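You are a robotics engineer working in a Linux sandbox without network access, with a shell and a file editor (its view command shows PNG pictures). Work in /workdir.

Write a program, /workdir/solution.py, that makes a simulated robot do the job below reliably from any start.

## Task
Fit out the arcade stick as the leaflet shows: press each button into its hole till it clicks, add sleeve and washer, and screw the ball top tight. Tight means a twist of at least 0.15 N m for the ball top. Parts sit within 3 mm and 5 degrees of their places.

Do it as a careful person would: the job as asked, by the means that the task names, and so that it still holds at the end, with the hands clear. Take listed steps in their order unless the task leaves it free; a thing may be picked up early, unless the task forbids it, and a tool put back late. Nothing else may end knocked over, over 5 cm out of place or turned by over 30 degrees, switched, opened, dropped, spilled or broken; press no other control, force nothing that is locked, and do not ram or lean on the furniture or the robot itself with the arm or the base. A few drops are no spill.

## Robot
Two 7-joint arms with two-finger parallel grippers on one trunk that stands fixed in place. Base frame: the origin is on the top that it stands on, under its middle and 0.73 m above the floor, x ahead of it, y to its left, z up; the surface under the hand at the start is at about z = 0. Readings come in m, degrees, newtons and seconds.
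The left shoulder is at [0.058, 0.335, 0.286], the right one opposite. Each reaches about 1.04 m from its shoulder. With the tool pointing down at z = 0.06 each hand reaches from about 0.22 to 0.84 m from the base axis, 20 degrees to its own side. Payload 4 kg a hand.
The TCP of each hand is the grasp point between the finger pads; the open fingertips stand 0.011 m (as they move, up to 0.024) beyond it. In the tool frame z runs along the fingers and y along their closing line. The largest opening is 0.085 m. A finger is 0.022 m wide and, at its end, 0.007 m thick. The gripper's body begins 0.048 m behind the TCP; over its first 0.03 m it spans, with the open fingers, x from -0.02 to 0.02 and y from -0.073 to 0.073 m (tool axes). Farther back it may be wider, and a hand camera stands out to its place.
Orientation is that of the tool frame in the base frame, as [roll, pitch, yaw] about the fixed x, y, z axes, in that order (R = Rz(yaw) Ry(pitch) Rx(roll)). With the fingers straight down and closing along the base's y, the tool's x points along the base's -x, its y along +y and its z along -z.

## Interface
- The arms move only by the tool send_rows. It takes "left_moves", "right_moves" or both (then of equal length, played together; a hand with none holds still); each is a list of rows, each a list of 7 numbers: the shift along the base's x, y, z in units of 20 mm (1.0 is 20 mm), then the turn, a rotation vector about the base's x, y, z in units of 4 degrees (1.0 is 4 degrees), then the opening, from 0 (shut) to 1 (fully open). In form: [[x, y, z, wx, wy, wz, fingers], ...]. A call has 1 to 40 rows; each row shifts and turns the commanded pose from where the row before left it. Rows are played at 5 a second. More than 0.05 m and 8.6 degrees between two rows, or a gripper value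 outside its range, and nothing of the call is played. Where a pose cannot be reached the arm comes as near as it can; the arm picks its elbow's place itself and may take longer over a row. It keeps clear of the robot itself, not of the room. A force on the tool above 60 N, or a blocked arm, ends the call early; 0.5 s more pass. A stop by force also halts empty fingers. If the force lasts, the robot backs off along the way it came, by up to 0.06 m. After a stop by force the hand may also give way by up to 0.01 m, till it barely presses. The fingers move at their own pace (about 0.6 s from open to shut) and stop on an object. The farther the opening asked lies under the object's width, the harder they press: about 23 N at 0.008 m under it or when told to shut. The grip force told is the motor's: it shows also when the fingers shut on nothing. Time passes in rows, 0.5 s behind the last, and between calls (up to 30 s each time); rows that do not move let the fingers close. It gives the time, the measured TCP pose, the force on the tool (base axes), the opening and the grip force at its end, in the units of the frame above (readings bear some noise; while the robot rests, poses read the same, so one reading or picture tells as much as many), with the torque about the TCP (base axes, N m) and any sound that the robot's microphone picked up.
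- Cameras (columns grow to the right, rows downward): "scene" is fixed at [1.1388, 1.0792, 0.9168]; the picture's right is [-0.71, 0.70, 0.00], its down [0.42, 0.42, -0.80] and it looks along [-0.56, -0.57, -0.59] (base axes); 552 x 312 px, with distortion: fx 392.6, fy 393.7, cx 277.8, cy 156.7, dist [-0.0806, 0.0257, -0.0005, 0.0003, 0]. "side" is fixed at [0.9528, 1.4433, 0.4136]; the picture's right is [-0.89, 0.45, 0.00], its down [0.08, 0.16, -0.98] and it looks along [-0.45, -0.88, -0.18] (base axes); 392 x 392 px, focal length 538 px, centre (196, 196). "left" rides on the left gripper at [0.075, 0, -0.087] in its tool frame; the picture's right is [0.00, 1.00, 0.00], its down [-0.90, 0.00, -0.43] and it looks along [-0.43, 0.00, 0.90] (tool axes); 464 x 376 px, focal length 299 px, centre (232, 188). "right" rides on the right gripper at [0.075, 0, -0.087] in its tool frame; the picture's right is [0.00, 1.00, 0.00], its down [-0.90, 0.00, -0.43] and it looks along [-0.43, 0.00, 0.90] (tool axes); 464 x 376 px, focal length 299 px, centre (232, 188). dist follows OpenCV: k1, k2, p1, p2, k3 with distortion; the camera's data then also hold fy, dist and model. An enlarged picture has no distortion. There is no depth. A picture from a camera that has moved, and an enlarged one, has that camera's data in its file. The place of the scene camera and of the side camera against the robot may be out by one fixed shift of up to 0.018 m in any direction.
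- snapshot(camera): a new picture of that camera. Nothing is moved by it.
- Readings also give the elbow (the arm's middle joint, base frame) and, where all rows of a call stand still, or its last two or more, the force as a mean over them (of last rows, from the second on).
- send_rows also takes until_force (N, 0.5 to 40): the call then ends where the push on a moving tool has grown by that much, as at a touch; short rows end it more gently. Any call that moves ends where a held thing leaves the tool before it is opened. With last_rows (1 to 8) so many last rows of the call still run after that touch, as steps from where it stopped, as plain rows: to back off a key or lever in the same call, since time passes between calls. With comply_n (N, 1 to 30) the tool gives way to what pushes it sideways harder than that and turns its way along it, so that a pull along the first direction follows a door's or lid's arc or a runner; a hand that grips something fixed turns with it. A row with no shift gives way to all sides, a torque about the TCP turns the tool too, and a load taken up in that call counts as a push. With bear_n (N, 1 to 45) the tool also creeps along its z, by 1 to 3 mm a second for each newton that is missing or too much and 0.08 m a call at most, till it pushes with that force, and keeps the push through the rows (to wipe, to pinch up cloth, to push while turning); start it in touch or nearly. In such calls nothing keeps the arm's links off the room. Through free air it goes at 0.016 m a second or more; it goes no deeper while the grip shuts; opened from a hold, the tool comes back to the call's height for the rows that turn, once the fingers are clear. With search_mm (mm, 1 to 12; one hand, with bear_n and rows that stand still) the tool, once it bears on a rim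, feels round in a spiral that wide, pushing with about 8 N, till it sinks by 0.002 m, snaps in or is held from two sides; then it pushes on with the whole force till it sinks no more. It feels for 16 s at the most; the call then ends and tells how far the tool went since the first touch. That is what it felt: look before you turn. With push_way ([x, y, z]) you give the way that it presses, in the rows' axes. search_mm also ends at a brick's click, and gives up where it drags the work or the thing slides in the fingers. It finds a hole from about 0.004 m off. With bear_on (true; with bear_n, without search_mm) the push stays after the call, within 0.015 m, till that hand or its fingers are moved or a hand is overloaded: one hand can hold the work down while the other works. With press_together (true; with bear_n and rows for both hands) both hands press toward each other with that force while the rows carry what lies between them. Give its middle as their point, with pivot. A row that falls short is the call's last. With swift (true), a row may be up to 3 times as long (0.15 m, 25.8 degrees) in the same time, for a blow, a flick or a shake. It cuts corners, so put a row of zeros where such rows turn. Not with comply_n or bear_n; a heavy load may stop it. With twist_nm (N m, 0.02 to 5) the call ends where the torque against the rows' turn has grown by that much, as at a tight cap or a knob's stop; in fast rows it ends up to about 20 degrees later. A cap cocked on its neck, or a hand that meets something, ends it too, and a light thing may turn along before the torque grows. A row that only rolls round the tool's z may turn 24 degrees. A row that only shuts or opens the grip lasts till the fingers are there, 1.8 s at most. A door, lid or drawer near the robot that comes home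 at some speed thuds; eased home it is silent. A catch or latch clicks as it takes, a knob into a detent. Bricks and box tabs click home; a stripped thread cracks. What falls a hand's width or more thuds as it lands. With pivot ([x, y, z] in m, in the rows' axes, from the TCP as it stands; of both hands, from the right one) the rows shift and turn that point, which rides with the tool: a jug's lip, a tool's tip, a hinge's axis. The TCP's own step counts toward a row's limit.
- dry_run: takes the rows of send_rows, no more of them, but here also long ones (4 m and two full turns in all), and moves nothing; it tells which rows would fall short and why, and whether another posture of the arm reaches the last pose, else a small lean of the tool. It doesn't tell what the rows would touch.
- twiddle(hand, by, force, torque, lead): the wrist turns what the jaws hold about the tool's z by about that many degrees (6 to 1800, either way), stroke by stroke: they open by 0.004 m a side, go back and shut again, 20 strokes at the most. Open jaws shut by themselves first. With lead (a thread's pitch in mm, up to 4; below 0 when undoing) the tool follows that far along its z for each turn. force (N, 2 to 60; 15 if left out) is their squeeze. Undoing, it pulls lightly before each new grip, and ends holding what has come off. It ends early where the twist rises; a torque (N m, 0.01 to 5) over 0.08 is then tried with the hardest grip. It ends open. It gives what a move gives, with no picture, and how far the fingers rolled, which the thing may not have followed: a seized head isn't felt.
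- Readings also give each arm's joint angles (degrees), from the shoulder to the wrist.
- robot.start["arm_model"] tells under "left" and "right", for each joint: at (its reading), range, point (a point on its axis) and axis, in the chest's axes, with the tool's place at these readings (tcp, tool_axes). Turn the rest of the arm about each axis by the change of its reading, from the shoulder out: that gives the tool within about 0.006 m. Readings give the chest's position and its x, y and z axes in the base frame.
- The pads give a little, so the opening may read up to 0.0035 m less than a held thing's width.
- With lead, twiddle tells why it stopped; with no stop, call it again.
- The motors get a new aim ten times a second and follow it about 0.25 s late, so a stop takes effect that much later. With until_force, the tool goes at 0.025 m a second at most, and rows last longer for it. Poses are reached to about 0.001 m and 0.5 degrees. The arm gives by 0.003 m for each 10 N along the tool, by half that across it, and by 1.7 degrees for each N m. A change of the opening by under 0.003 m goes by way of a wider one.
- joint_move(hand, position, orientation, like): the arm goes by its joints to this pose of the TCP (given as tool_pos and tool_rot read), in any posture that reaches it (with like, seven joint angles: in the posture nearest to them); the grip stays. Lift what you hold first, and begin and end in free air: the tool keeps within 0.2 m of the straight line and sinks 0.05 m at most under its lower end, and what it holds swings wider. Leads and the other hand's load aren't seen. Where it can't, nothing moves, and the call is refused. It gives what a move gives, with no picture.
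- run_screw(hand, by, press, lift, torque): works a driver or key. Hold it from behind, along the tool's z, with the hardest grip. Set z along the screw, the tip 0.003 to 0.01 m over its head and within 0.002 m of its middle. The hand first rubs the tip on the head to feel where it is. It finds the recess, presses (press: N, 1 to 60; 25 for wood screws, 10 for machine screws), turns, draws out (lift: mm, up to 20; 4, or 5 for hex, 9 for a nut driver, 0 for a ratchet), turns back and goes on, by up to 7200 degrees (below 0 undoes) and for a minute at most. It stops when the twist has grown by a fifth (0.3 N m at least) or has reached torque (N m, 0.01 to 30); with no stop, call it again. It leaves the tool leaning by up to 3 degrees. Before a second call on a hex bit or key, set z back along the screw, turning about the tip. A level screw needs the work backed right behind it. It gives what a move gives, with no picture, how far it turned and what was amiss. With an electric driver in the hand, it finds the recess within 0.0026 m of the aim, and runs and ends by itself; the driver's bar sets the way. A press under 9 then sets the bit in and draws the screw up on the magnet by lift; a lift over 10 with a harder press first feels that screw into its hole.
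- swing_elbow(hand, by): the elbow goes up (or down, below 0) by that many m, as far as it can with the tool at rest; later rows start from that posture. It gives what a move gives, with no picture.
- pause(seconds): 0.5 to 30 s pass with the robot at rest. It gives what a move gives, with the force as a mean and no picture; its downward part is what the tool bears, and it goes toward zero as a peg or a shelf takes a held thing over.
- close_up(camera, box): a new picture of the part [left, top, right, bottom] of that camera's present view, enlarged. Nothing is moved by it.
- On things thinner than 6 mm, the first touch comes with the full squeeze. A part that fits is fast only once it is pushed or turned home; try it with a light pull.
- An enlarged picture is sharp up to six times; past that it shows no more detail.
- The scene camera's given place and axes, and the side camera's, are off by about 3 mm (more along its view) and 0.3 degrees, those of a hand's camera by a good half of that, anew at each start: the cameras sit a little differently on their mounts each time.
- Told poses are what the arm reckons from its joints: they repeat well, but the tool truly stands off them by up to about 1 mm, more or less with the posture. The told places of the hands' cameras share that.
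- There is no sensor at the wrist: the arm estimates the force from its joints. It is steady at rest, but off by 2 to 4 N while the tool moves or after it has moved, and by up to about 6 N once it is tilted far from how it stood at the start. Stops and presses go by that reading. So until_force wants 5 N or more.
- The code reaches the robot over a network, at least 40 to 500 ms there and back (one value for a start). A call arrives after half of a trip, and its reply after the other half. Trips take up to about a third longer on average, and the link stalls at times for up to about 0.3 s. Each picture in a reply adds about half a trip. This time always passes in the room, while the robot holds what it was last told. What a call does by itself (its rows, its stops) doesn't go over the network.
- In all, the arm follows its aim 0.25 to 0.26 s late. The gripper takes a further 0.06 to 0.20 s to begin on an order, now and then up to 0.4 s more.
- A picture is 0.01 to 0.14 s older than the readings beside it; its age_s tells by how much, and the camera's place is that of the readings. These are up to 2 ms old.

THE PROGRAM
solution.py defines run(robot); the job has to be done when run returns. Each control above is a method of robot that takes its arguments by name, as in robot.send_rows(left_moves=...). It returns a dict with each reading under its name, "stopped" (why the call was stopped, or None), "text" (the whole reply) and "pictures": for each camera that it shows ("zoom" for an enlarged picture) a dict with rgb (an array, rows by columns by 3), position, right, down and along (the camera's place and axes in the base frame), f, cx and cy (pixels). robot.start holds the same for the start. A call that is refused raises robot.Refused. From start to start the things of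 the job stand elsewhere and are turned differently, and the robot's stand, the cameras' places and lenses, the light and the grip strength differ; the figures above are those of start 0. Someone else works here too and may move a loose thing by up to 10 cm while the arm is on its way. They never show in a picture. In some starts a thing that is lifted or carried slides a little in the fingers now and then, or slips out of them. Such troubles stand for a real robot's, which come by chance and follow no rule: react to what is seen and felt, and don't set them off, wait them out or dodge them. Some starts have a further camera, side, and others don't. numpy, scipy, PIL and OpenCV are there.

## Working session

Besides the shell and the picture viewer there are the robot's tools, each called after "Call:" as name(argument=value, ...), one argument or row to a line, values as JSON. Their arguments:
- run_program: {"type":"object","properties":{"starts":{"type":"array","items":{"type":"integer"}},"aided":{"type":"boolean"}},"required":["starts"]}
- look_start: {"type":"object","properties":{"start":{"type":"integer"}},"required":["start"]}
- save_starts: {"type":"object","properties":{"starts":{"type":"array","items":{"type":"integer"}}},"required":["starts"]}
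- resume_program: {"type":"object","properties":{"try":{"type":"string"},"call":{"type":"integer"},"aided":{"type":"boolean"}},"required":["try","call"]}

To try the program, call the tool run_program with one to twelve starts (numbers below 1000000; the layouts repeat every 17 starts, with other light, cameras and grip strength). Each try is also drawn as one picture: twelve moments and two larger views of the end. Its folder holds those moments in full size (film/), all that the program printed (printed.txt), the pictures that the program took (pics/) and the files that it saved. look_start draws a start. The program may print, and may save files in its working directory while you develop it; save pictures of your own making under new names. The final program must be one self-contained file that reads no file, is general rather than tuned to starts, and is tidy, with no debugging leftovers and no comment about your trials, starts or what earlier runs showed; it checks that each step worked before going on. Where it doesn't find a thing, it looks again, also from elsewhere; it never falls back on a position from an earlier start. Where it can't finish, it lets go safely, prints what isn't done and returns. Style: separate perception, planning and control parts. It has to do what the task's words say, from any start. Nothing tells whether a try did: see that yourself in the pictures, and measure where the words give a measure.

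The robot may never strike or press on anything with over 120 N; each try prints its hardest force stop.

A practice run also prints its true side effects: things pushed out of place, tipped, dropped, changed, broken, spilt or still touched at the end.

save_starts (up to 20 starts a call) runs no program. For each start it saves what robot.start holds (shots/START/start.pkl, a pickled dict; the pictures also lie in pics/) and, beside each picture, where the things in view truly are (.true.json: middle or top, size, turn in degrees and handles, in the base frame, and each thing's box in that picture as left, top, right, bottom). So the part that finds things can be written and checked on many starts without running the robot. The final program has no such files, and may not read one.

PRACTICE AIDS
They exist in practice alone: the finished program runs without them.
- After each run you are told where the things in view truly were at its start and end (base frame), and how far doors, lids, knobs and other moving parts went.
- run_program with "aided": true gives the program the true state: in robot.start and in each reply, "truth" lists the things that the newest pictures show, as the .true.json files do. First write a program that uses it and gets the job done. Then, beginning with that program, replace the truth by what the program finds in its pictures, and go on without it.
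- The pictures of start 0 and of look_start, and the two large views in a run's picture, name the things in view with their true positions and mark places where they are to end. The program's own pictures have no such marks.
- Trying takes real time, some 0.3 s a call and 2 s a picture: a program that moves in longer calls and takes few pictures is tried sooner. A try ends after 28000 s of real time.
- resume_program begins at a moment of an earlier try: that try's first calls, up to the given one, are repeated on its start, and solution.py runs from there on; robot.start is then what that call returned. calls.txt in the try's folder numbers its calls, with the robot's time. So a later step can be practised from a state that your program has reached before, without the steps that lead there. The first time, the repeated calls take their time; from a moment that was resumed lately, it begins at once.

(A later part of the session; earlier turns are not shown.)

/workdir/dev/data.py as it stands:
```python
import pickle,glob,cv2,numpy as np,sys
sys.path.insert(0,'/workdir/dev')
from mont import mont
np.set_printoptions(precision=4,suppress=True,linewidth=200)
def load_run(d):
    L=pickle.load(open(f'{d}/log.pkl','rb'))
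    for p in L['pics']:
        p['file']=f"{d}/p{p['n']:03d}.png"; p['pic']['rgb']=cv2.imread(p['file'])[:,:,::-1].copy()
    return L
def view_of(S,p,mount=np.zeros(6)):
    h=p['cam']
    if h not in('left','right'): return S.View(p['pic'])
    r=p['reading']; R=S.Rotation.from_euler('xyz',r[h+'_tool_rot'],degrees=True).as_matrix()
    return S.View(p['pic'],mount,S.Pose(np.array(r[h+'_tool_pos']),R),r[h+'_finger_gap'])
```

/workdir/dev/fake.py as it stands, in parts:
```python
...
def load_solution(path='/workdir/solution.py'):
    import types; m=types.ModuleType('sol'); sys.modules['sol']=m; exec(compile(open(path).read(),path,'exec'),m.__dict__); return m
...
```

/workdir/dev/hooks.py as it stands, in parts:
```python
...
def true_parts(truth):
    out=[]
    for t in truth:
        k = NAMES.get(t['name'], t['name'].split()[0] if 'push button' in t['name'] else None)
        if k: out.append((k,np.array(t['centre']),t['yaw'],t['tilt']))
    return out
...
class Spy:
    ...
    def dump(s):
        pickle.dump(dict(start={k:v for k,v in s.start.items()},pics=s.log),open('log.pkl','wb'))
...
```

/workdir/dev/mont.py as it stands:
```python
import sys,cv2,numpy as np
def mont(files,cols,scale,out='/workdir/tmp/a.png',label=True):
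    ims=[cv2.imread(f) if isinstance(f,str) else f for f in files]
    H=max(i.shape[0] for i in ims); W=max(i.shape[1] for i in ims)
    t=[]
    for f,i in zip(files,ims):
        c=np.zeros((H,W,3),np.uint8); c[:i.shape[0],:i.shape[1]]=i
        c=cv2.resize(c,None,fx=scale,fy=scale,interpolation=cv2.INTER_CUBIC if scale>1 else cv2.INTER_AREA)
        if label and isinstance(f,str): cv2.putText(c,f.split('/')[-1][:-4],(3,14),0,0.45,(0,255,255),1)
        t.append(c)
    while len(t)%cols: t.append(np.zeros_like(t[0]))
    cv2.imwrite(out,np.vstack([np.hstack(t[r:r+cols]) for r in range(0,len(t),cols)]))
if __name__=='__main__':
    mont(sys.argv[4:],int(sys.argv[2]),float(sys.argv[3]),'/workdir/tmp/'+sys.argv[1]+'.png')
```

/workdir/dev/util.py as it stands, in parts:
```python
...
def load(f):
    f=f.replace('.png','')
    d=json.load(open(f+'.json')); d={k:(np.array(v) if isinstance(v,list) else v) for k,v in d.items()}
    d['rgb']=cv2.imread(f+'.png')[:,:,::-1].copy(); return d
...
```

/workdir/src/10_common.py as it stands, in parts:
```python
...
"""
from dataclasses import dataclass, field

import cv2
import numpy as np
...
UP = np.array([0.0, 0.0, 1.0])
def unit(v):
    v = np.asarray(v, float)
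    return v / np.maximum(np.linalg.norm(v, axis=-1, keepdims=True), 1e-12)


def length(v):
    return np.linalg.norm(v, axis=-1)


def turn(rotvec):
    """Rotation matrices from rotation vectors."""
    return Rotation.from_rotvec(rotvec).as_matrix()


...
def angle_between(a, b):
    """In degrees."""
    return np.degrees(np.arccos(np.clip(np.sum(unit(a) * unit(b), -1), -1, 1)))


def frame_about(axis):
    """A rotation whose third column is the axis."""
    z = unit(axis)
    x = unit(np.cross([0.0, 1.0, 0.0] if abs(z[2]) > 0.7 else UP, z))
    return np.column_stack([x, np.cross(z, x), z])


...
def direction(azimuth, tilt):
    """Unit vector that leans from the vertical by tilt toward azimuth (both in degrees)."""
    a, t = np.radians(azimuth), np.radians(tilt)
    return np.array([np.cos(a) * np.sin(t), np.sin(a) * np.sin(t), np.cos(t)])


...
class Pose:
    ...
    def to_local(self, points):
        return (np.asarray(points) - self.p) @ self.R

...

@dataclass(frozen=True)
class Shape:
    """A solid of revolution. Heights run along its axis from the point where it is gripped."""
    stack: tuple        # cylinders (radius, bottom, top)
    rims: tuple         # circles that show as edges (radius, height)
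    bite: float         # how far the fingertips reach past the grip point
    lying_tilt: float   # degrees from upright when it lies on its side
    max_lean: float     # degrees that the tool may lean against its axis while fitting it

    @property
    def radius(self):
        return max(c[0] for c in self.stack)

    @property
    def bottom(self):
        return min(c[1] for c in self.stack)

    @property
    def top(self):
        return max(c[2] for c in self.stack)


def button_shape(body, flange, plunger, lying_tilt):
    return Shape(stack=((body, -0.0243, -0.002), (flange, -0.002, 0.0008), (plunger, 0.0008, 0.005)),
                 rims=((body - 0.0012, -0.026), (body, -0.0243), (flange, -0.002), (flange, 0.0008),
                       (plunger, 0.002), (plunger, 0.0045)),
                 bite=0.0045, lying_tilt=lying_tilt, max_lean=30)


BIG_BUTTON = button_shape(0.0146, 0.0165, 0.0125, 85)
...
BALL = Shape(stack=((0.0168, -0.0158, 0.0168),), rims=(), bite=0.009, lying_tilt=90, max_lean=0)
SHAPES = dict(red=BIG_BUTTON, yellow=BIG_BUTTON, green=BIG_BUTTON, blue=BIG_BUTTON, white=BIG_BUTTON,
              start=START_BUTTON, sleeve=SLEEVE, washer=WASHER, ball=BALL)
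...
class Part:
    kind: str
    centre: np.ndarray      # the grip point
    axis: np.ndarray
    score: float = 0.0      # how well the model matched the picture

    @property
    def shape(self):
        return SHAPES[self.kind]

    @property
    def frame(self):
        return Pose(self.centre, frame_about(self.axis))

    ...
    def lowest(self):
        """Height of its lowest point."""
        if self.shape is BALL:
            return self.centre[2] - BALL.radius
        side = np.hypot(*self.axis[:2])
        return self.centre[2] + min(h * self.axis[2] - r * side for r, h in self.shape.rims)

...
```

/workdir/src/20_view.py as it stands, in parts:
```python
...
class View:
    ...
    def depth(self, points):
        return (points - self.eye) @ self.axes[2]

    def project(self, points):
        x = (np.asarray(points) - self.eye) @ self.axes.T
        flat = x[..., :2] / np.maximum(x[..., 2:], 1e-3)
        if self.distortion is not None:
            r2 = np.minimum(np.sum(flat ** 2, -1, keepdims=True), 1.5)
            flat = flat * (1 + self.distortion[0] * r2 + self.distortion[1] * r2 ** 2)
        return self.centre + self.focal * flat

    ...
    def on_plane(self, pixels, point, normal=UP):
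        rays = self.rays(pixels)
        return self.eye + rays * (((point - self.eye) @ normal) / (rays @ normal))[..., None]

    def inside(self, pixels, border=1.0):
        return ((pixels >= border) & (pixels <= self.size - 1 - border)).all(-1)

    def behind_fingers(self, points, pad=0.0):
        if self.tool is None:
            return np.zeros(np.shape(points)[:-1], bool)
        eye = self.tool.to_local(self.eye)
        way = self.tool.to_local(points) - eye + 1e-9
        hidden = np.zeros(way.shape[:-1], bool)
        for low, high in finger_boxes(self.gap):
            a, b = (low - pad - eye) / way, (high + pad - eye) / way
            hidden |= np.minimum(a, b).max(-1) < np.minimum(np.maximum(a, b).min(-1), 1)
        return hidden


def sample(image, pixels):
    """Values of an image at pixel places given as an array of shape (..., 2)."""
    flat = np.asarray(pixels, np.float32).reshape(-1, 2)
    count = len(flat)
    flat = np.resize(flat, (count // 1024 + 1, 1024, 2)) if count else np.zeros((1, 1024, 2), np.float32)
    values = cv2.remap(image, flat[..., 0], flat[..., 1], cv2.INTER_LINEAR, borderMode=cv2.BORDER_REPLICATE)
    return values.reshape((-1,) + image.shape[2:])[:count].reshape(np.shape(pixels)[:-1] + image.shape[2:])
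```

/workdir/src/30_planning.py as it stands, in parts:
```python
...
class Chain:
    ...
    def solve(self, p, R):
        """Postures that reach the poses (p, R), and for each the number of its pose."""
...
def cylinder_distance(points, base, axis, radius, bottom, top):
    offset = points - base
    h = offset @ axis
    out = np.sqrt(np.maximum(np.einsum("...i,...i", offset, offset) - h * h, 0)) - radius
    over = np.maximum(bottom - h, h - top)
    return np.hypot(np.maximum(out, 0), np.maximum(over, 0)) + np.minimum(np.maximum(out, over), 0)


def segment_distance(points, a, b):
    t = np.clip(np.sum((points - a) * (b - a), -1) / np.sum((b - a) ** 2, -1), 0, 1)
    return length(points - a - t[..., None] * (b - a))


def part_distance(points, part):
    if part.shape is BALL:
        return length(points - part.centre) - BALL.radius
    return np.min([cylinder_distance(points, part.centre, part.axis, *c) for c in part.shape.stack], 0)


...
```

View /workdir/tmp/a.png

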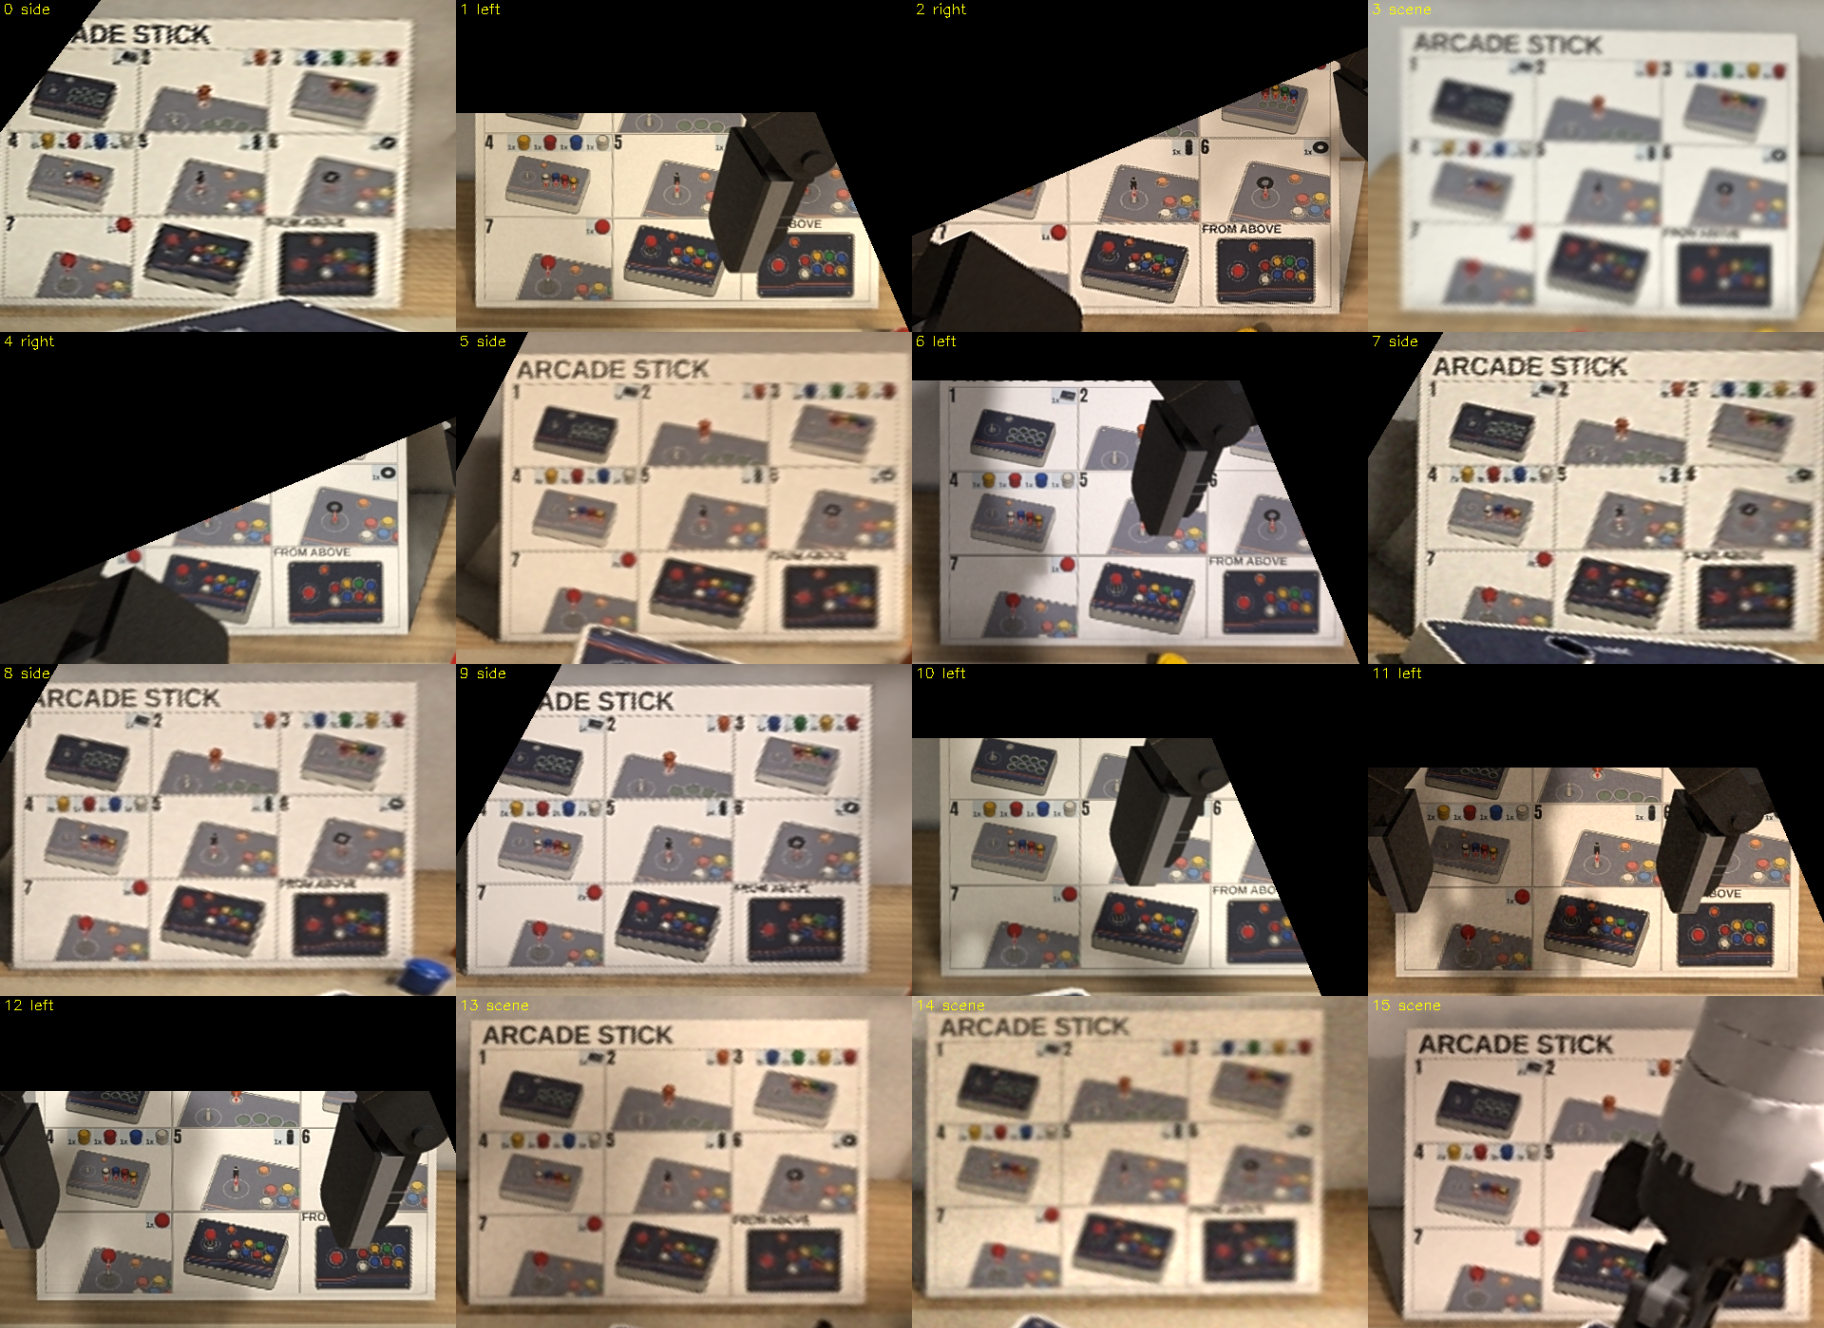

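```bash
cd /workdir && python3 - <<'E'
s=open('src/10_common.py').read()
a=s.index('@dataclass(frozen=True)\nclass Shape:'); b=s.index('SHAPES = dict(')
s=s[:a]+'''class Shape:
    """A solid of revolution, given in mm. Heights run along its axis from the point where it is gripped."""

    def __init__(self, profile, rims, bite, lying_tilt, max_lean):
        self.profile = np.array(profile) / 1000             # corners (radius, height) from the bottom up
        self.rims = np.reshape(rims, (-1, 2)) / 1000        # the circles that show as edges
        self.bite = bite / 1000                             # how far the fingertips reach past the grip point
        self.lying_tilt = lying_tilt                        # degrees from upright when it lies on its side
        self.max_lean = max_lean                            # degrees that the tool may lean while fitting it
        self.radius = self.profile[:, 0].max()
        self.bottom, self.top = self.profile[[0, -1], 1]
        self.walls = [(a, b) for a, b in zip(self.profile, self.profile[1:]) if b[1] > a[1]]


def button_shape(flange):
    body, plunger = flange - 2.25, flange - 4.2
    foot = [(body - 2, -25.5), (body, -23)]
    collar = [(body, -1.5), (flange, -1.5), (flange, 1.2), (flange - 0.8, 2), (plunger, 2)]
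    cap = [(plunger, 5.3), (plunger - 1, 6.2)]
    return Shape(foot + collar + cap, rims=foot + collar + cap, bite=4.5, lying_tilt=85, max_lean=30)


BIG_BUTTON, START_BUTTON = button_shape(16.5), button_shape(13.5)
SLEEVE = Shape([(6.3, -25), (6.3, 6.2), (5.5, 7)], rims=[(4.7, -25), (6.3, -25), (6.3, 6.2), (5.5, 7), (4.7, 7)],
               bite=6, lying_tilt=90, max_lean=50)
WASHER = Shape([(18, -1), (18, 1)], rims=[(18, -1), (18, 1), (6.9, 1)], bite=3.5, lying_tilt=0, max_lean=20)
BALL = Shape([(16.8, -15.8), (16.8, 16.8)], rims=[], bite=9, lying_tilt=90, max_lean=0)
'''+s[b:]
s=s.replace("for r, h in self.shape.rims)","for r, h in self.shape.profile)")
open('src/10_common.py','w').write(s)
s=open('src/30_planning.py').read()
s=s.replace("""    return np.min([cylinder_distance(points, part.centre, part.axis, *c) for c in part.shape.stack], 0)""","""    return np.min([cylinder_distance(points, part.centre, part.axis, max(a[0], b[0]), a[1], b[1])
                   for a, b in part.shape.walls], 0)""")
open('src/30_planning.py','w').write(s)
E
cat > src/22_edges.py <<'E'
def circle(centre, axis, radius, spacing):
    """Points on a circle, and its tangents there."""
    angles = np.linspace(0, 2 * np.pi, max(12, int(2 * np.pi * radius / spacing)), endpoint=False)
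    out = np.column_stack([np.cos(angles), np.sin(angles)]) @ frame_about(axis)[:, :2].T
    return centre + radius * out, np.cross(axis, out)


def behind_part(points, eye, part, shrink=0.0001):
    """Which points the part hides from the eye."""
    if part.shape is BALL:
        return segment_distance(part.centre, points, eye) < BALL.radius - shrink
    start, way = part.frame.to_local(points), (eye - points) @ part.frame.R + 1e-9
    nearest = -np.sum(start[:, :2] * way[:, :2], 1) / np.sum(way[:, :2] ** 2, 1)
    hidden = np.zeros(len(points), bool)
    for a, b in part.shape.walls:
        ends = np.sort((np.array([a[1] + 2e-5, b[1] - 2e-5]) - start[:, 2:]) / way[:, 2:])
        t = np.clip(nearest, np.maximum(ends[:, 0], 0), ends[:, 1])
        hidden |= (t >= 0) & (t < 1) & (length(start[:, :2] + t[:, None] * way[:, :2]) < min(a[0], b[0]) - shrink)
    return hidden


def outline(part, view, spacing):
    """Points and tangents of the edges of a part that the view can see."""
    to_eye = view.eye - part.centre
    if part.shape is BALL:
        share = BALL.radius / length(to_eye)
        pieces = [circle(part.centre + to_eye * share ** 2, unit(to_eye), BALL.radius * np.sqrt(1 - share ** 2), spacing)]
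    else:
        pieces = [circle(part.centre + h * part.axis, part.axis, r, spacing) for r, h in part.shape.rims]
        across = to_eye - part.axis * (to_eye @ part.axis)
        for (r, low), (other_r, high) in part.shape.walls:
            if r == other_r and high - low > 0.002 and length(across) > 3 * r:
                foreshortened = (high - low) * length(across) / length(to_eye)
                heights = np.linspace(low, high, int(foreshortened / spacing) + 2)[1:-1, None]
                share = r / length(across)
                for side in (-1, 1):
                    out = share * unit(across) + side * np.sqrt(1 - share ** 2) * np.cross(part.axis, unit(across))
                    pieces.append((part.centre + r * out + heights * part.axis, np.tile(part.axis, (len(heights), 1))))
    points, tangents = (np.concatenate(x) for x in zip(*pieces))
    seen = ~behind_part(points, view.eye, part) & view.sees(points, 0.001)
    return points[seen], tangents[seen]


def colour_slopes(rgb, blur):
    """Slopes along x and y of the three colours, on a scale on which shade makes little difference."""
    image = cv2.GaussianBlur(np.log(rgb + 14), (0, 0), blur)
    grey = image.mean(2, keepdims=True)
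    image = grey + 2 * (image - grey)
    return [cv2.Sobel(image, -1, *order, scale=1 / 8) for order in ((1, 0), (0, 1))]


def across_edges(view, points, tangents, offsets):
    """For each point on a curve: the direction across the curve, and the pixels at these offsets along it."""
    normals = unit(np.cross(points - view.eye, tangents))
    return normals, view.project(points[:, None] + offsets[:, None] * normals[:, None])


def nearest_peaks(strength, offsets, floor):
    """For each row of strengths: the offset of the peak that best fits, and how far to trust it."""
    left, middle, right = strength[:, :-2], strength[:, 1:-1], strength[:, 2:]
    trust = np.where((middle > left) & (middle >= right), middle ** 2 / (middle ** 2 + floor ** 2), 0)
    merit = trust * np.abs(middle) ** 0.25 * np.exp(-1.5 * (offsets[1:-1] / offsets[-1]) ** 2)
    best = np.arange(len(strength)), merit.argmax(1)
    left, middle, right = left[best], middle[best], right[best]
    fraction = np.clip(0.5 * (right - left) / np.maximum(2 * middle - left - right, 1e-9), -0.5, 0.5)
    return offsets[1:-1][best[1]] + fraction * (offsets[1] - offsets[0]), trust[best] * (middle > 0)


def robust_step(jacobian, misses, trust, scale, prior, drift):
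    """A least-squares step that heeds large misses little and keeps the sum of steps near zero."""
    step = np.zeros(len(prior))
    for _ in range(4):
        weights = trust / (1 + ((misses - jacobian @ step) / scale) ** 2) / (3 * scale) ** 2
        normal = (jacobian.T * weights) @ jacobian + np.diag(prior ** -2.0)
        step = np.linalg.solve(normal, jacobian.T @ (weights * misses) - drift / prior ** 2)
    return step


def edge_misses(view, points, tangents, width):
    """How far the nearest colour edge lies from each point of a curve."""
    offsets = np.linspace(-width, width, 25)
    normals, pixels = across_edges(view, points, tangents, offsets)
    way = unit(pixels[:, -1] - pixels[:, 0])[:, None, None]
    gx, gy = (sample(slope, pixels) for slope in view.slopes)
    across, along = (np.sum(g ** 2, -1) for g in (gx * way[..., 0] + gy * way[..., 1],
                                                   gy * way[..., 0] - gx * way[..., 1]))
    misses, trust = nearest_peaks(np.sqrt(np.maximum(across - 3 * along, 0)), offsets, view.grain)
    return normals, misses, trust


def refine_part(views, part, widths=(1.6, 1.2, 0.8, 0.6, 0.4), slack=0.006, tilt_slack=0.15):
    """Moves a part till its edges lie on those in the pictures. Widths are search ranges in mm."""
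    drift, prior = np.zeros(6), np.repeat([slack, tilt_slack], 3)
    for width in np.array(widths) / 1000:
        rows = []
        for view in views:
            points, tangents = outline(part, view, 0.001)
            if len(points) > 20:
                normals, misses, trust = edge_misses(view, points, tangents, width)
                rows.append(np.column_stack([normals, np.cross(points - part.centre, normals), misses, trust]))
        if not rows:
            return Part(part.kind, part.centre, part.axis)
        rows = np.concatenate(rows)
        step = robust_step(rows[:, :6], rows[:, 6], rows[:, 7], width / 3, prior, drift)
        drift += step
        part = Part(part.kind, part.centre + step[:3], turn(step[3:]) @ part.axis)
    hits = rows[:, 7] * np.exp(-((rows[:, 6] - rows[:, :6] @ step) / 0.00025) ** 2)
    part.score, part.evidence = hits.mean(), np.sum(hits - 0.3) / len(views)
    return part


def resting_axes(shape):
    """The ways in which a part may rest: upright, leaning on an edge, lying or on its head."""
    axes = [UP]
    if shape is not BALL:
        axes += [direction(azimuth, 17) for azimuth in range(0, 360, 30)]
    if shape.lying_tilt and shape is not BALL:
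        axes += [direction(azimuth, shape.lying_tilt) for azimuth in range(0, 360, 10)] + [-UP]
    return axes


def search_part(view, guesses, reach, count=6):
    """Slides each guess across the picture by up to reach; gives those that lie best on edges."""
    pixel = view.depth(guesses[0].middle) / view.focal[0]
    shrink = min(1.0, pixel / 0.0005)
    gx, gy = colour_slopes(cv2.resize(view.rgb, None, fx=shrink, fy=shrink, interpolation=cv2.INTER_AREA), 0.7)
    slope = gx + 1j * gy
    field = np.sum(slope ** 2, 2) / (np.sum(np.abs(slope) ** 2, 2) + 0.03 ** 2)
    field = ndimage.gaussian_filter(field, 1.0).astype(np.complex64)
    half = int(reach * shrink / pixel)
    windows = np.lib.stride_tricks.sliding_window_view(np.pad(field, half), (2 * half + 1,) * 2)
    found = []
    for guess in guesses:
        points, tangents = outline(guess, view, 0.002)
        if len(points) < 12:
            continue
        pixels = across_edges(view, points, tangents, np.array([0, 0.001]))[1]
        way = unit(pixels[:, 1] - pixels[:, 0]) @ [1, -1j]
        u, v = np.minimum((pixels[:, 0] + 0.5) * shrink, np.array(field.shape[::-1]) - 1).astype(int).T
        match = np.tensordot((way ** 2).astype(np.complex64), windows[v, u], 1).real
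        row, column = np.unravel_index(match.argmax(), match.shape)
        pixel_there = view.project(guess.centre) + (np.array([column, row]) - half) / shrink
        found.append((match.max() - 0.25 * len(points),
                      Part(guess.kind, view.on_plane(pixel_there, guess.centre), guess.axis)))
    return [part for _, part in sorted(found, key=lambda pair: -pair[0])[:count]]
E
python3 - <<'E'
s=open('/workdir/src/20_view.py').read()
s=s.replace('''        return hidden


def sample''','''        return hidden

    def sees(self, points, pad=0.0):
        return (self.depth(points) > 0.03) & self.inside(self.project(points)) & ~self.behind_fingers(points, pad)

    @cached_property
    def slopes(self):
        return colour_slopes(self.rgb, 1.0)

    @cached_property
    def grain(self):
        """The slope that noise and texture reach."""
        return 0.004 + 1.5 * np.median(length(np.concatenate(self.slopes, 2)))


def sample''')
open('/workdir/src/20_view.py','w').write(s)
s=open('/workdir/src/10_common.py').read()
s=s.replace("from dataclasses import dataclass, field\n","from dataclasses import dataclass, field\nfrom functools import cached_property\n")
s=s.replace("    score: float = 0.0      # how well the model matched the picture\n","    score: float = 0.0      # the share of its edges that were found in the picture\n    evidence: float = 0.0   # mm of edge found, less a charge for those looked for\n")
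s=s.replace("    @property\n    def frame(self):","    @cached_property\n    def frame(self):")
open('/workdir/src/10_common.py','w').write(s)
E
cat >> dev/data.py <<'E'
def draw(S,view,parts,scale=1,text=None):
    im=np.ascontiguousarray(np.clip(255*(view.rgb[:,:,::-1]/max(np.percentile(view.rgb,99),120))**0.8,0,255).astype(np.uint8))
    im=cv2.resize(im,None,fx=scale,fy=scale,interpolation=cv2.INTER_CUBIC if scale>1 else cv2.INTER_AREA)
    for p in parts:
        if p is None: continue
        for u,v in (view.project(S.outline(p,view,0.0012)[0])+0.5)*scale-0.5: cv2.circle(im,(int(u*16),int(v*16)),12,(0,255,255) if p.kind!='yellow' else (255,0,0),-1,cv2.LINE_AA,4)
    if text: cv2.putText(im,text,(3,14),0,0.45,(255,255,255),1)
    return im
E
dev/build.sh dev/hooks.py dev/e5.py; cat > tmp/p1.py <<'E'
import sys; sys.path.insert(0,'/workdir/dev')
from data import *
from fake import *
S=load_solution()
ims=[];res=[];t0=time.time()
for d in sorted(glob.glob('/workdir/runs/009*')):
    L=load_run(d)
    for p in L['pics']:
        if not p['zoom']: continue
        v=view_of(S,p); k=p['note']['kind']; mid=p['note']['middle']
        tr=min(S.true_parts(L['start']['truth']),key=lambda t:S.length(t[1]-mid))
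        g=[]
        for a in S.resting_axes(S.SHAPES[k]):
            q=S.Part(k,np.zeros(3),a); z=(0.015 if k=='washer' else 0.003)-q.lowest
            m=v.on_plane(v.project(mid+[0.004,-0.003,0]),np.r_[0,0,z+q.middle[2]]); g.append(S.Part(k,m-q.middle,a))
        c=[S.refine_part([v],x) for x in S.search_part(v,g,0.014)]
        b=max(c,key=lambda x:x.evidence)
        res.append((d,p['n'],b.kind,b.centre,b.axis))
        print(d[-2:],p['n'],k,'err',((b.middle-mid)*1000).round(1),'tilt',round(b.tilt),tr[3],'az',round(np.degrees(np.arctan2(b.axis[1],b.axis[0]))),tr[2],'sc %.2f ev %.0f'%(b.score,b.evidence),[int(x.evidence) for x in c],'grain %.3f'%v.grain)
        ims.append(draw(S,v,[b],0.66,f"{d[-2:]} {p['n']} {b.score:.2f}"))
print(time.time()-t0); pickle.dump(res,open('/workdir/tmp/fits.pkl','wb'))
mont(ims[:42],6,1); mont(ims[42:],6,1,'/workdir/tmp/b.png')
E
python3 tmp/p1.py
```

```text
17 6 washer err [-1.1 -0.7 21.4] tilt 3 0 az -51 -135.0 sc 0.90 ev 130 [128, 57, 129, 123, 129, 126] grain 0.019
17 7 yellow err [-0.8 -1.2 -0.8] tilt 1 0 az -161 136.0 sc 0.50 ev 96 [96, 84, 91, 83, 84, 58] grain 0.021
17 8 blue err [-0.5 -1.5  1. ] tilt 0 0 az 124 165.0 sc 0.70 ev 195 [195, 62, 55, 64, 59, 72] grain 0.018
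17 9 white err [ 0.  -2.   2.1] tilt 1 0 az 118 -118.0 sc 0.73 ev 202 [202, 104, 108, 106, 114, 74] grain 0.017
17 10 yellow err [-0.3 -0.8  0.9] tilt 0 0 az 142 -102.0 sc 0.68 ev 185 [184, 73, 83, 98, 98, 102] grain 0.017
17 13 red err [-0.2  0.5  1.4] tilt 0 0 az 79 -144.0 sc 0.63 ev 172 [171, 28, 23, 13, 53, 30] grain 0.026
17 16 sleeve err [-2.   5.9 -0.4] tilt 21 0 az -88 -111.0 sc 0.65 ev 40 [37, 20, 39, 20, 26, 25] grain 0.015
17 17 red err [-1.2 -0.6  2. ] tilt 0 0 az 148 -163.0 sc 0.75 ev 215 [214, 107, 121, 101, 99, 68] grain 0.026
17 18 ball err [-3.  -1.7  6.9] tilt 0 0 az -177 78.0 sc 0.91 ev 64 [64] grain 0.018
17 21 start err [-1.2 -0.4  0.5] tilt 1 0 az 146 -9.0 sc 0.64 ev 124 [124, 112, 114, 54, 47, 102] grain 0.021
17 22 green err [ 7.  -1.2  9.9] tilt 17 85 az -116 -148.0 sc 0.29 ev -7 [-7, -13, -22, -34, -11, -28] grain 0.025
17 23 blue err [-1.3 -2.   1.3] tilt 1 0 az 105 134.0 sc 0.63 ev 156 [155, 90, 90, 87, 57, 89] grain 0.020
17 25 sleeve err [-2.4  0.7 -2.6] tilt 2 0 az 127 -111.0 sc 0.60 ev 46 [45, 23, 30, 14, 22, 42] grain 0.020
17 27 green err [-1.6 -1.4  1.5] tilt 86 85 az 123 -148.0 sc 0.61 ev 111 [109, 111, -18, -31, 28, 40] grain 0.042
17 29 white err [ 0.2 -1.2  1.5] tilt 0 0 az 120 -118.0 sc 0.65 ev 170 [169, 48, 59, 51, 38, 22] grain 0.020
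18 5 blue err [0.4 0.2 1.7] tilt 0 0 az 156 -134.0 sc 0.61 ev 152 [151, 51, 44, 43, 26, 48] grain 0.019
18 8 washer err [ 0.1 -6.5 19.2] tilt 2 0 az -154 -90.0 sc 0.79 ev 104 [75, 66, 67, 93, 79, 103] grain 0.017
18 9 red err [ 3.2 -1.8  2.2] tilt 18 18 az 179 66.0 sc 0.63 ev 167 [166, 107, 64, 0, 9, 18] grain 0.023
18 10 green err [ 1.2 -1.1  1.6] tilt 0 0 az -71 -112.0 sc 0.63 ev 154 [154, 65, 87, 68, 72, 76] grain 0.021
18 11 white err [ 1.4 -1.6  1.8] tilt 1 0 az -81 -112.0 sc 0.70 ev 174 [173, 121, 125, 127, 121, 66] grain 0.025
18 12 red err [ 1.4 -1.5  0.3] tilt 1 0 az 149 8.0 sc 0.65 ev 162 [162, 135, 136, 143, 125, 126] grain 0.025
18 13 ball err [-0.3 -1.8  6.1] tilt 0 0 az 16 -131.0 sc 0.89 ev 62 [62] grain 0.020
18 16 sleeve err [-0.7 -1.1  2.4] tilt 91 90 az 0 -90.0 sc 0.82 ev 84 [83, 64, 8, 27, 30, 7] grain 0.019
18 17 yellow err [ 7.1 -1.3 -7.6] tilt 20 0 az 180 -93.0 sc 0.51 ev 90 [79, 83, 78, 89, 75, 76] grain 0.022
18 21 start err [ 1.1 -3.3  1.1] tilt 1 0 az 96 110.0 sc 0.56 ev 104 [104, 61, 53, 49, 59, 51] grain 0.025
18 22 yellow err [ 1.  -3.4 -0.2] tilt 1 0 az 55 -179.0 sc 0.58 ev 140 [140, 69, 67, 72, 53, 69] grain 0.031
18 25 blue err [ 2.3 -1.4  1.7] tilt 0 0 az 174 141.0 sc 0.72 ev 201 [201, 98, 80, 33, 80, 59] grain 0.019
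18 27 sleeve err [1.2 1.1 5.4] tilt 98 90 az -4 -90.0 sc 0.68 ev 64 [63, 8, 6, 4, 26, 18] grain 0.024
18 29 red err [ 1.6 -2.9  0. ] tilt 19 18 az 180 66.0 sc 0.71 ev 193 [192, 68, 105, 40, 35, 20] grain 0.020
18 31 white err [ 0.8 -2.9  0.6] tilt 0 0 az 173 -112.0 sc 0.66 ev 170 [170, 28, -5, 0, 51, 53] grain 0.017
22 4 green err [0.2 2.6 0.1] tilt 0 0 az 150 -39.0 sc 0.63 ev 163 [162, 28, 22, 38, 37, 47] grain 0.020
22 7 sleeve err [1.2 4.1 6. ] tilt 0 0 az -93 127.0 sc 0.67 ev 54 [54, 42, 18, 16, 13, 10] grain 0.024
22 8 washer err [-1.   3.1 19. ] tilt 8 0 az 111 -135.0 sc 0.91 ev 133 [126, 124, 130, 132, 131, 132] grain 0.023
22 9 start err [ 0.3  1.8 -0.4] tilt 1 0 az -94 130.0 sc 0.58 ev 105 [104, 69, 64, 43, 77, 74] grain 0.026
22 10 red err [1.4 0.8 0.3] tilt 0 0 az -143 32.0 sc 0.73 ev 212 [211, 65, 93, 84, 76, 97] grain 0.020
22 11 yellow err [ 0.3  0.9 -2.1] tilt 1 0 az -173 104.0 sc 0.74 ev 210 [209, 155, 142, 86, 162, 144] grain 0.021
22 12 blue err [1.1 1.8 0.1] tilt 0 0 az -150 -79.0 sc 0.66 ev 176 [175, 79, 75, 77, 67, 73] grain 0.022
22 13 white err [2.  1.2 0.7] tilt 86 85 az 138 44.0 sc 0.54 ev 103 [103, -35, -28, -35, 100, -38] grain 0.022
22 14 red err [1.6 1.3 0.3] tilt 0 0 az -152 134.0 sc 0.72 ev 204 [203, 74, 71, 91, 70, 87] grain 0.024
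22 17 yellow err [ 0.6  0.3 -2.3] tilt 1 0 az 158 135.0 sc 0.78 ev 225 [225, 162, 159, 159, 163, 91] grain 0.028
22 20 ball err [ 0.2 -1.2  6.3] tilt 0 0 az 174 -130.0 sc 0.90 ev 63 [62] grain 0.022
22 23 blue err [9.7 2.3 4.8] tilt 17 85 az -127 39.0 sc 0.25 ev -25 [-25, -29, -47, -38, -28, -41] grain 0.023
22 25 sleeve err [ 1.8 -1.6  5.1] tilt 1 0 az -64 127.0 sc 0.81 ev 75 [75, 33, 28, 29, 27, 23] grain 0.021
22 27 white err [0.3 0.6 0. ] tilt 86 85 az 137 44.0 sc 0.59 ev 115 [108, 114, -22, -18, -28, 35] grain 0.024
22 29 blue err [ 0.4  0.1 -0.4] tilt 86 85 az 135 39.0 sc 0.61 ev 125 [125, 123, -7, -3, 20, -21] grain 0.028
27 5 blue err [-3.2  1.9 -0.2] tilt 0 0 az -58 152.0 sc 0.66 ev 176 [175, 54, 64, 71, 40, 0] grain 0.016
27 9 washer err [-0.7 -4.4 18. ] tilt 1 0 az -74 -90.0 sc 0.75 ev 95 [91, 92, 95, 94, 67, 46] grain 0.020
27 10 green err [-1.6  2.5  0. ] tilt 0 0 az 84 -108.0 sc 0.68 ev 185 [185, 92, 82, 64, 34, 43] grain 0.020
27 11 white err [-1.2  2.2  0.7] tilt 0 0 az 30 35.0 sc 0.63 ev 163 [162, 23, 19, 67, 78, 47] grain 0.018
27 12 blue err [-1.4  2.8 -0.1] tilt 0 0 az -161 -38.0 sc 0.75 ev 209 [208, 139, 135, 144, 121, 101] grain 0.010
27 13 red err [-2.4  2.7 -0.8] tilt 85 85 az -4 74.0 sc 0.58 ev 136 [135, -32, -28, -28, -28, -34] grain 0.019
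27 14 yellow err [-1.2  2.7 -0.2] tilt 1 0 az -146 -174.0 sc 0.61 ev 154 [153, 39, 51, 29, 14, 32] grain 0.016
27 15 ball err [-0.5  1.9  0.8] tilt 0 0 az 23 -68.0 sc 0.55 ev 26 [26] grain 0.017
27 20 red err [1.1 2.7 0.2] tilt 0 0 az -168 80.0 sc 0.66 ev 179 [179, 25, 62, 51, 18, 43] grain 0.013
27 21 yellow err [ 1.2  3.3 -1.3] tilt 1 0 az 143 172.0 sc 0.71 ev 198 [198, 113, 81, 105, 101, 75] grain 0.014
27 24 sleeve err [-2.2 -1.4  8.6] tilt 1 0 az -107 -15.0 sc 0.77 ev 71 [71, 30, 25, 35, 21, 26] grain 0.014
27 26 sleeve err [-0.6  3.2  0. ] tilt 0 0 az -52 -15.0 sc 0.60 ev 48 [47, 28, 44, 13, 29, 9] grain 0.026
27 28 white err [-0.5  3.8 -0.5] tilt 0 0 az -51 35.0 sc 0.63 ev 167 [166, 71, 19, 11, 47, 17] grain 0.010
27 31 red err [-2.9  8.4  6.4] tilt 87 85 az -10 74.0 sc 0.30 ev -0 [-26, -20, -37, -23, -24, 0] grain 0.024
28 5 washer err [-8.3 12.3 11.8] tilt 1 0 az 90 -90.0 sc 0.62 ev 69 [69, 4, 2, 18, 7, 36] grain 0.011
28 6 white err [-4.4  5.1  1.1] tilt 1 0 az 11 117.0 sc 0.57 ev 136 [135, 3, 0, 8, -16, -4] grain 0.011
28 9 blue err [-4.5 -0.1  0.8] tilt 0 0 az -163 169.0 sc 0.66 ev 182 [181, 26, 37, 39, 6, 26] grain 0.016
28 12 sleeve err [-5.5  1.3  6.5] tilt 0 0 az -85 -45.0 sc 0.80 ev 65 [64, 26, 27, 27, 47, 29] grain 0.011
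28 13 start err [-5.5  0.7 -1.8] tilt 1 0 az -37 47.0 sc 0.46 ev 61 [61, 33, 39, 30, 11, 23] grain 0.017
28 14 yellow err [-5.8  1.5 -1. ] tilt 0 0 az -91 -127.0 sc 0.42 ev 61 [61, 17, 12, 18, 12, 25] grain 0.022
28 15 green err [-5.3  0.4 -1.1] tilt 0 0 az -133 24.0 sc 0.56 ev 123 [123, 42, 51, 57, 55, 57] grain 0.013
28 16 blue err [-4.8 -0.2  0.7] tilt 0 0 az -52 8.0 sc 0.57 ev 134 [134, 53, 32, 39, 28, 12] grain 0.016
28 17 yellow err [-5.6 -0.  -1.1] tilt 1 0 az -109 84.0 sc 0.69 ev 188 [188, 138, 144, 96, 85, 118] grain 0.012
28 18 ball err [-7.   1.2  2.4] tilt 0 0 az 168 113.0 sc 0.93 ev 66 [66] grain 0.014
28 21 red err [-4.5  2.7 -0.3] tilt 0 0 az -145 88.0 sc 0.56 ev 127 [127, 53, 37, 81, 69, 63] grain 0.018
28 22 red err [-4.5  1.1 -3.7] tilt 3 0 az 152 30.0 sc 0.67 ev 165 [164, 79, 164, 152, 146, 112] grain 0.013
28 26 sleeve err [-3.5 -1.9  4. ] tilt 1 0 az -54 -45.0 sc 0.77 ev 69 [69, 13, 25, 9, 18, 20] grain 0.011
28 28 white err [-3.9  1.4 -0.3] tilt 0 0 az -7 117.0 sc 0.58 ev 135 [135, 47, 53, 28, 12, 47] grain 0.017
31 6 sleeve err [ 2.3 -1.4  5.1] tilt 0 0 az -24 79.0 sc 0.75 ev 69 [68, 28, 35, 53, 23, 15] grain 0.018
31 7 washer err [-1.4  2.7 18. ] tilt 4 0 az 132 -135.0 sc 0.87 ev 123 [117, 119, 118, 119, 121, 123] grain 0.020
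31 8 white err [ 0.  -0.   0.6] tilt 0 0 az 165 -128.0 sc 0.60 ev 148 [148, -7, 7, 0, 34, 15] grain 0.020
31 9 blue err [-0.7 -1.4 -0.1] tilt 0 0 az -176 59.0 sc 0.71 ev 200 [199, 77, 72, 77, 64, 75] grain 0.020
31 10 red err [-1.3 -1.  -1.5] tilt 0 0 az 71 16.0 sc 0.84 ev 235 [235, 164, 137, 158, 163, 134] grain 0.016
31 11 yellow err [-1.4 -1.1 -2.8] tilt 1 0 az 155 30.0 sc 0.63 ev 165 [164, 72, 91, 109, 94, 81] grain 0.018
31 14 green err [-0.2 -1.   0.6] tilt 0 0 az -77 94.0 sc 0.65 ev 172 [171, 86, 85, 73, 78, 36] grain 0.022
31 17 start err [-0.  -0.8  1.4] tilt 87 85 az -132 -30.0 sc 0.63 ev 114 [114, 108, 26, 8, -12, -28] grain 0.025
31 18 blue err [-0.5 -2.   1.6] tilt 0 0 az -95 167.0 sc 0.67 ev 176 [176, 77, 74, 90, 87, 50] grain 0.019
31 21 red err [-1.4 -1.3  0.1] tilt 0 0 az -162 -82.0 sc 0.71 ev 200 [199, 49, 43, 48, 38, 24] grain 0.021
31 22 yellow err [-1.8 -1.4 -2.4] tilt 1 0 az 99 153.0 sc 0.74 ev 193 [193, 84, 76, 166, 171, 155] grain 0.021
31 23 ball err [-3.6 -0.6  6.4] tilt 0 0 az -54 -83.0 sc 0.93 ev 66 [66] grain 0.017
31 25 sleeve err [ 0.2 -0.2  5.2] tilt 1 0 az 62 79.0 sc 0.86 ev 83 [82, 30, 46, 16, 11, 30] grain 0.020
31 27 start err [ 0.2 -0.1  2. ] tilt 87 85 az -133 -30.0 sc 0.64 ev 115 [112, 114, 25, 8, -8, -15] grain 0.028
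31 29 white err [-1.  -1.2  0. ] tilt 0 0 az -138 -128.0 sc 0.68 ev 183 [182, 49, 52, 60, 53, 52] grain 0.018
23.03888750076294
```

```bash
cd /workdir && cat > tmp/p2.py <<'E'
import sys; sys.path.insert(0,'/workdir/dev')
from data import *
from fake import *
S=load_solution()
res=pickle.load(open('/workdir/tmp/fits.pkl','rb'))
runs={d:load_run(d) for d in sorted(glob.glob('/workdir/runs/009*'))}
def strength(v,pts,tan):
    n,px=S.across_edges(v,pts,tan,np.array([0,0.001])); way=S.unit(px[:,1]-px[:,0])[:,None]
    gx,gy=(S.sample(s,px[:,0]) for s in v.slopes)
    a=np.sum((gx*way[...,0]+gy*way[...,1])**2,-1); b=np.sum((gy*way[...,0]-gx*way[...,1])**2,-1)
    s=np.sqrt(np.maximum(a-3*b,0)); return np.sqrt(s)
out=[]
bad={('17',22),('18',17),('22',23),('27',31),('17',16),('28',22)}
for name,sel,rr,hh in [('big',lambda k,t:S.SHAPES[k] is S.BIG_BUTTON,np.arange(10,18,0.1),np.r_[np.arange(-27,-21,0.1),np.arange(-3,8,0.1)]),('start',lambda k,t:k=='start',np.arange(7,15,0.1),np.r_[np.arange(-27,-21,0.1),np.arange(-3,8,0.1)]),('sleeve',lambda k,t:k=='sleeve',np.arange(2,10,0.1),np.r_[np.arange(-28,-22,0.1),np.arange(0,11,0.1)])]:
    acc=np.zeros((len(hh),len(rr))); cnt=acc.copy()
    for d,n,k,c,a in res:
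        p=[x for x in runs[d]['pics'] if x['n']==n][0]; v=view_of(S,p); part=S.Part(k,c,a)
        if not sel(k,0) or (d[-2:],n) in bad: continue
        sl=S.angle_between(v.eye-c,a)
        if name=='big' and sl<22: continue
        ang=np.linspace(0,2*np.pi,48,endpoint=False); o=np.c_[np.cos(ang),np.sin(ang)]@S.frame_about(a)[:,:2].T
        P=c+rr[None,:,None,None]/1000*o+hh[:,None,None,None]/1000*a; T=np.broadcast_to(np.cross(a,o),P.shape)
        s=strength(v,P.reshape(-1,3),T.reshape(-1,3)).reshape(P.shape[:3])
        rims=part.shape.rims; near=np.argmin(np.hypot(rr[None,:,None]/1000-rims[:,0],hh[:,None,None]/1000-rims[:,1]),-1)
        vis=np.array([~S.behind_part(c+r*o+h*a,v.eye,part) for r,h in rims])[near]
        acc+=(s*vis).sum(-1); cnt+=vis.sum(-1)
    m=acc/np.maximum(cnt,20)
    from scipy import ndimage as ndi
    pk=np.argwhere((m==ndi.maximum_filter(m,5))&(m>0.55*m.max())); print(name,[(round(rr[j],1),round(hh[i],1),round(m[i,j],2)) for i,j in pk])
    im=cv2.applyColorMap((m/m.max()*255).astype(np.uint8),cv2.COLORMAP_INFERNO); im=cv2.resize(im,None,fx=5,fy=5,interpolation=cv2.INTER_NEAREST)
    for r,h in part.shape.rims*1000 if name!='x' else []: pass
    sh={'big':S.BIG_BUTTON,'start':S.START_BUTTON,'sleeve':S.SLEEVE}[name]
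    for r,h in sh.rims*1000: cv2.circle(im,(int(np.argmin(abs(rr-r))*5+2),int(np.argmin(abs(hh-h))*5+2)),4,(0,255,0),1)
    out.append(im[::-1].copy())
mont(out,3,1)
E
python3 tmp/p2.py 2>&1 | sed 's/np.float64//g'
```

```text
big [((12.4), (-25.4), (0.44)), ((14.4), (-22.8), (0.4)), ((14.5), (-22.5), (0.4)), ((15.4), (-2.0), (0.31)), ((14.6), (-1.6), (0.39)), ((16.4), (-1.4), (0.42)), ((16.1), (-0.2), (0.37)), ((10.8), (0.9), (0.32)), ((16.5), (1.4), (0.54)), ((12.7), (2.5), (0.55)), ((15.6), (2.5), (0.41)), ((11.9), (3.6), (0.39)), ((12.4), (5.1), (0.42)), ((11.3), (5.9), (0.38))]
start [((9.5), (-25.5), (0.42)), ((11.4), (-22.6), (0.32)), ((13.1), (-2.7), (0.4)), ((11.7), (-1.6), (0.43)), ((13.4), (-1.4), (0.52)), ((11.0), (-1.0), (0.36)), ((9.9), (-0.2), (0.33)), ((11.6), (0.0), (0.32)), ((9.4), (1.0), (0.46)), ((13.5), (1.1), (0.58)), ((9.4), (1.3), (0.46)), ((12.7), (2.5), (0.48)), ((9.8), (2.7), (0.49)), ((9.1), (3.6), (0.44)), ((9.4), (5.1), (0.49))]
sleeve [((2.0), (-26.7), (0.51)), ((4.6), (-25.0), (0.45)), ((6.3), (-25.0), (0.41)), ((6.4), (6.1), (0.52)), ((4.7), (7.2), (0.72)), ((5.7), (7.3), (0.46))]
```

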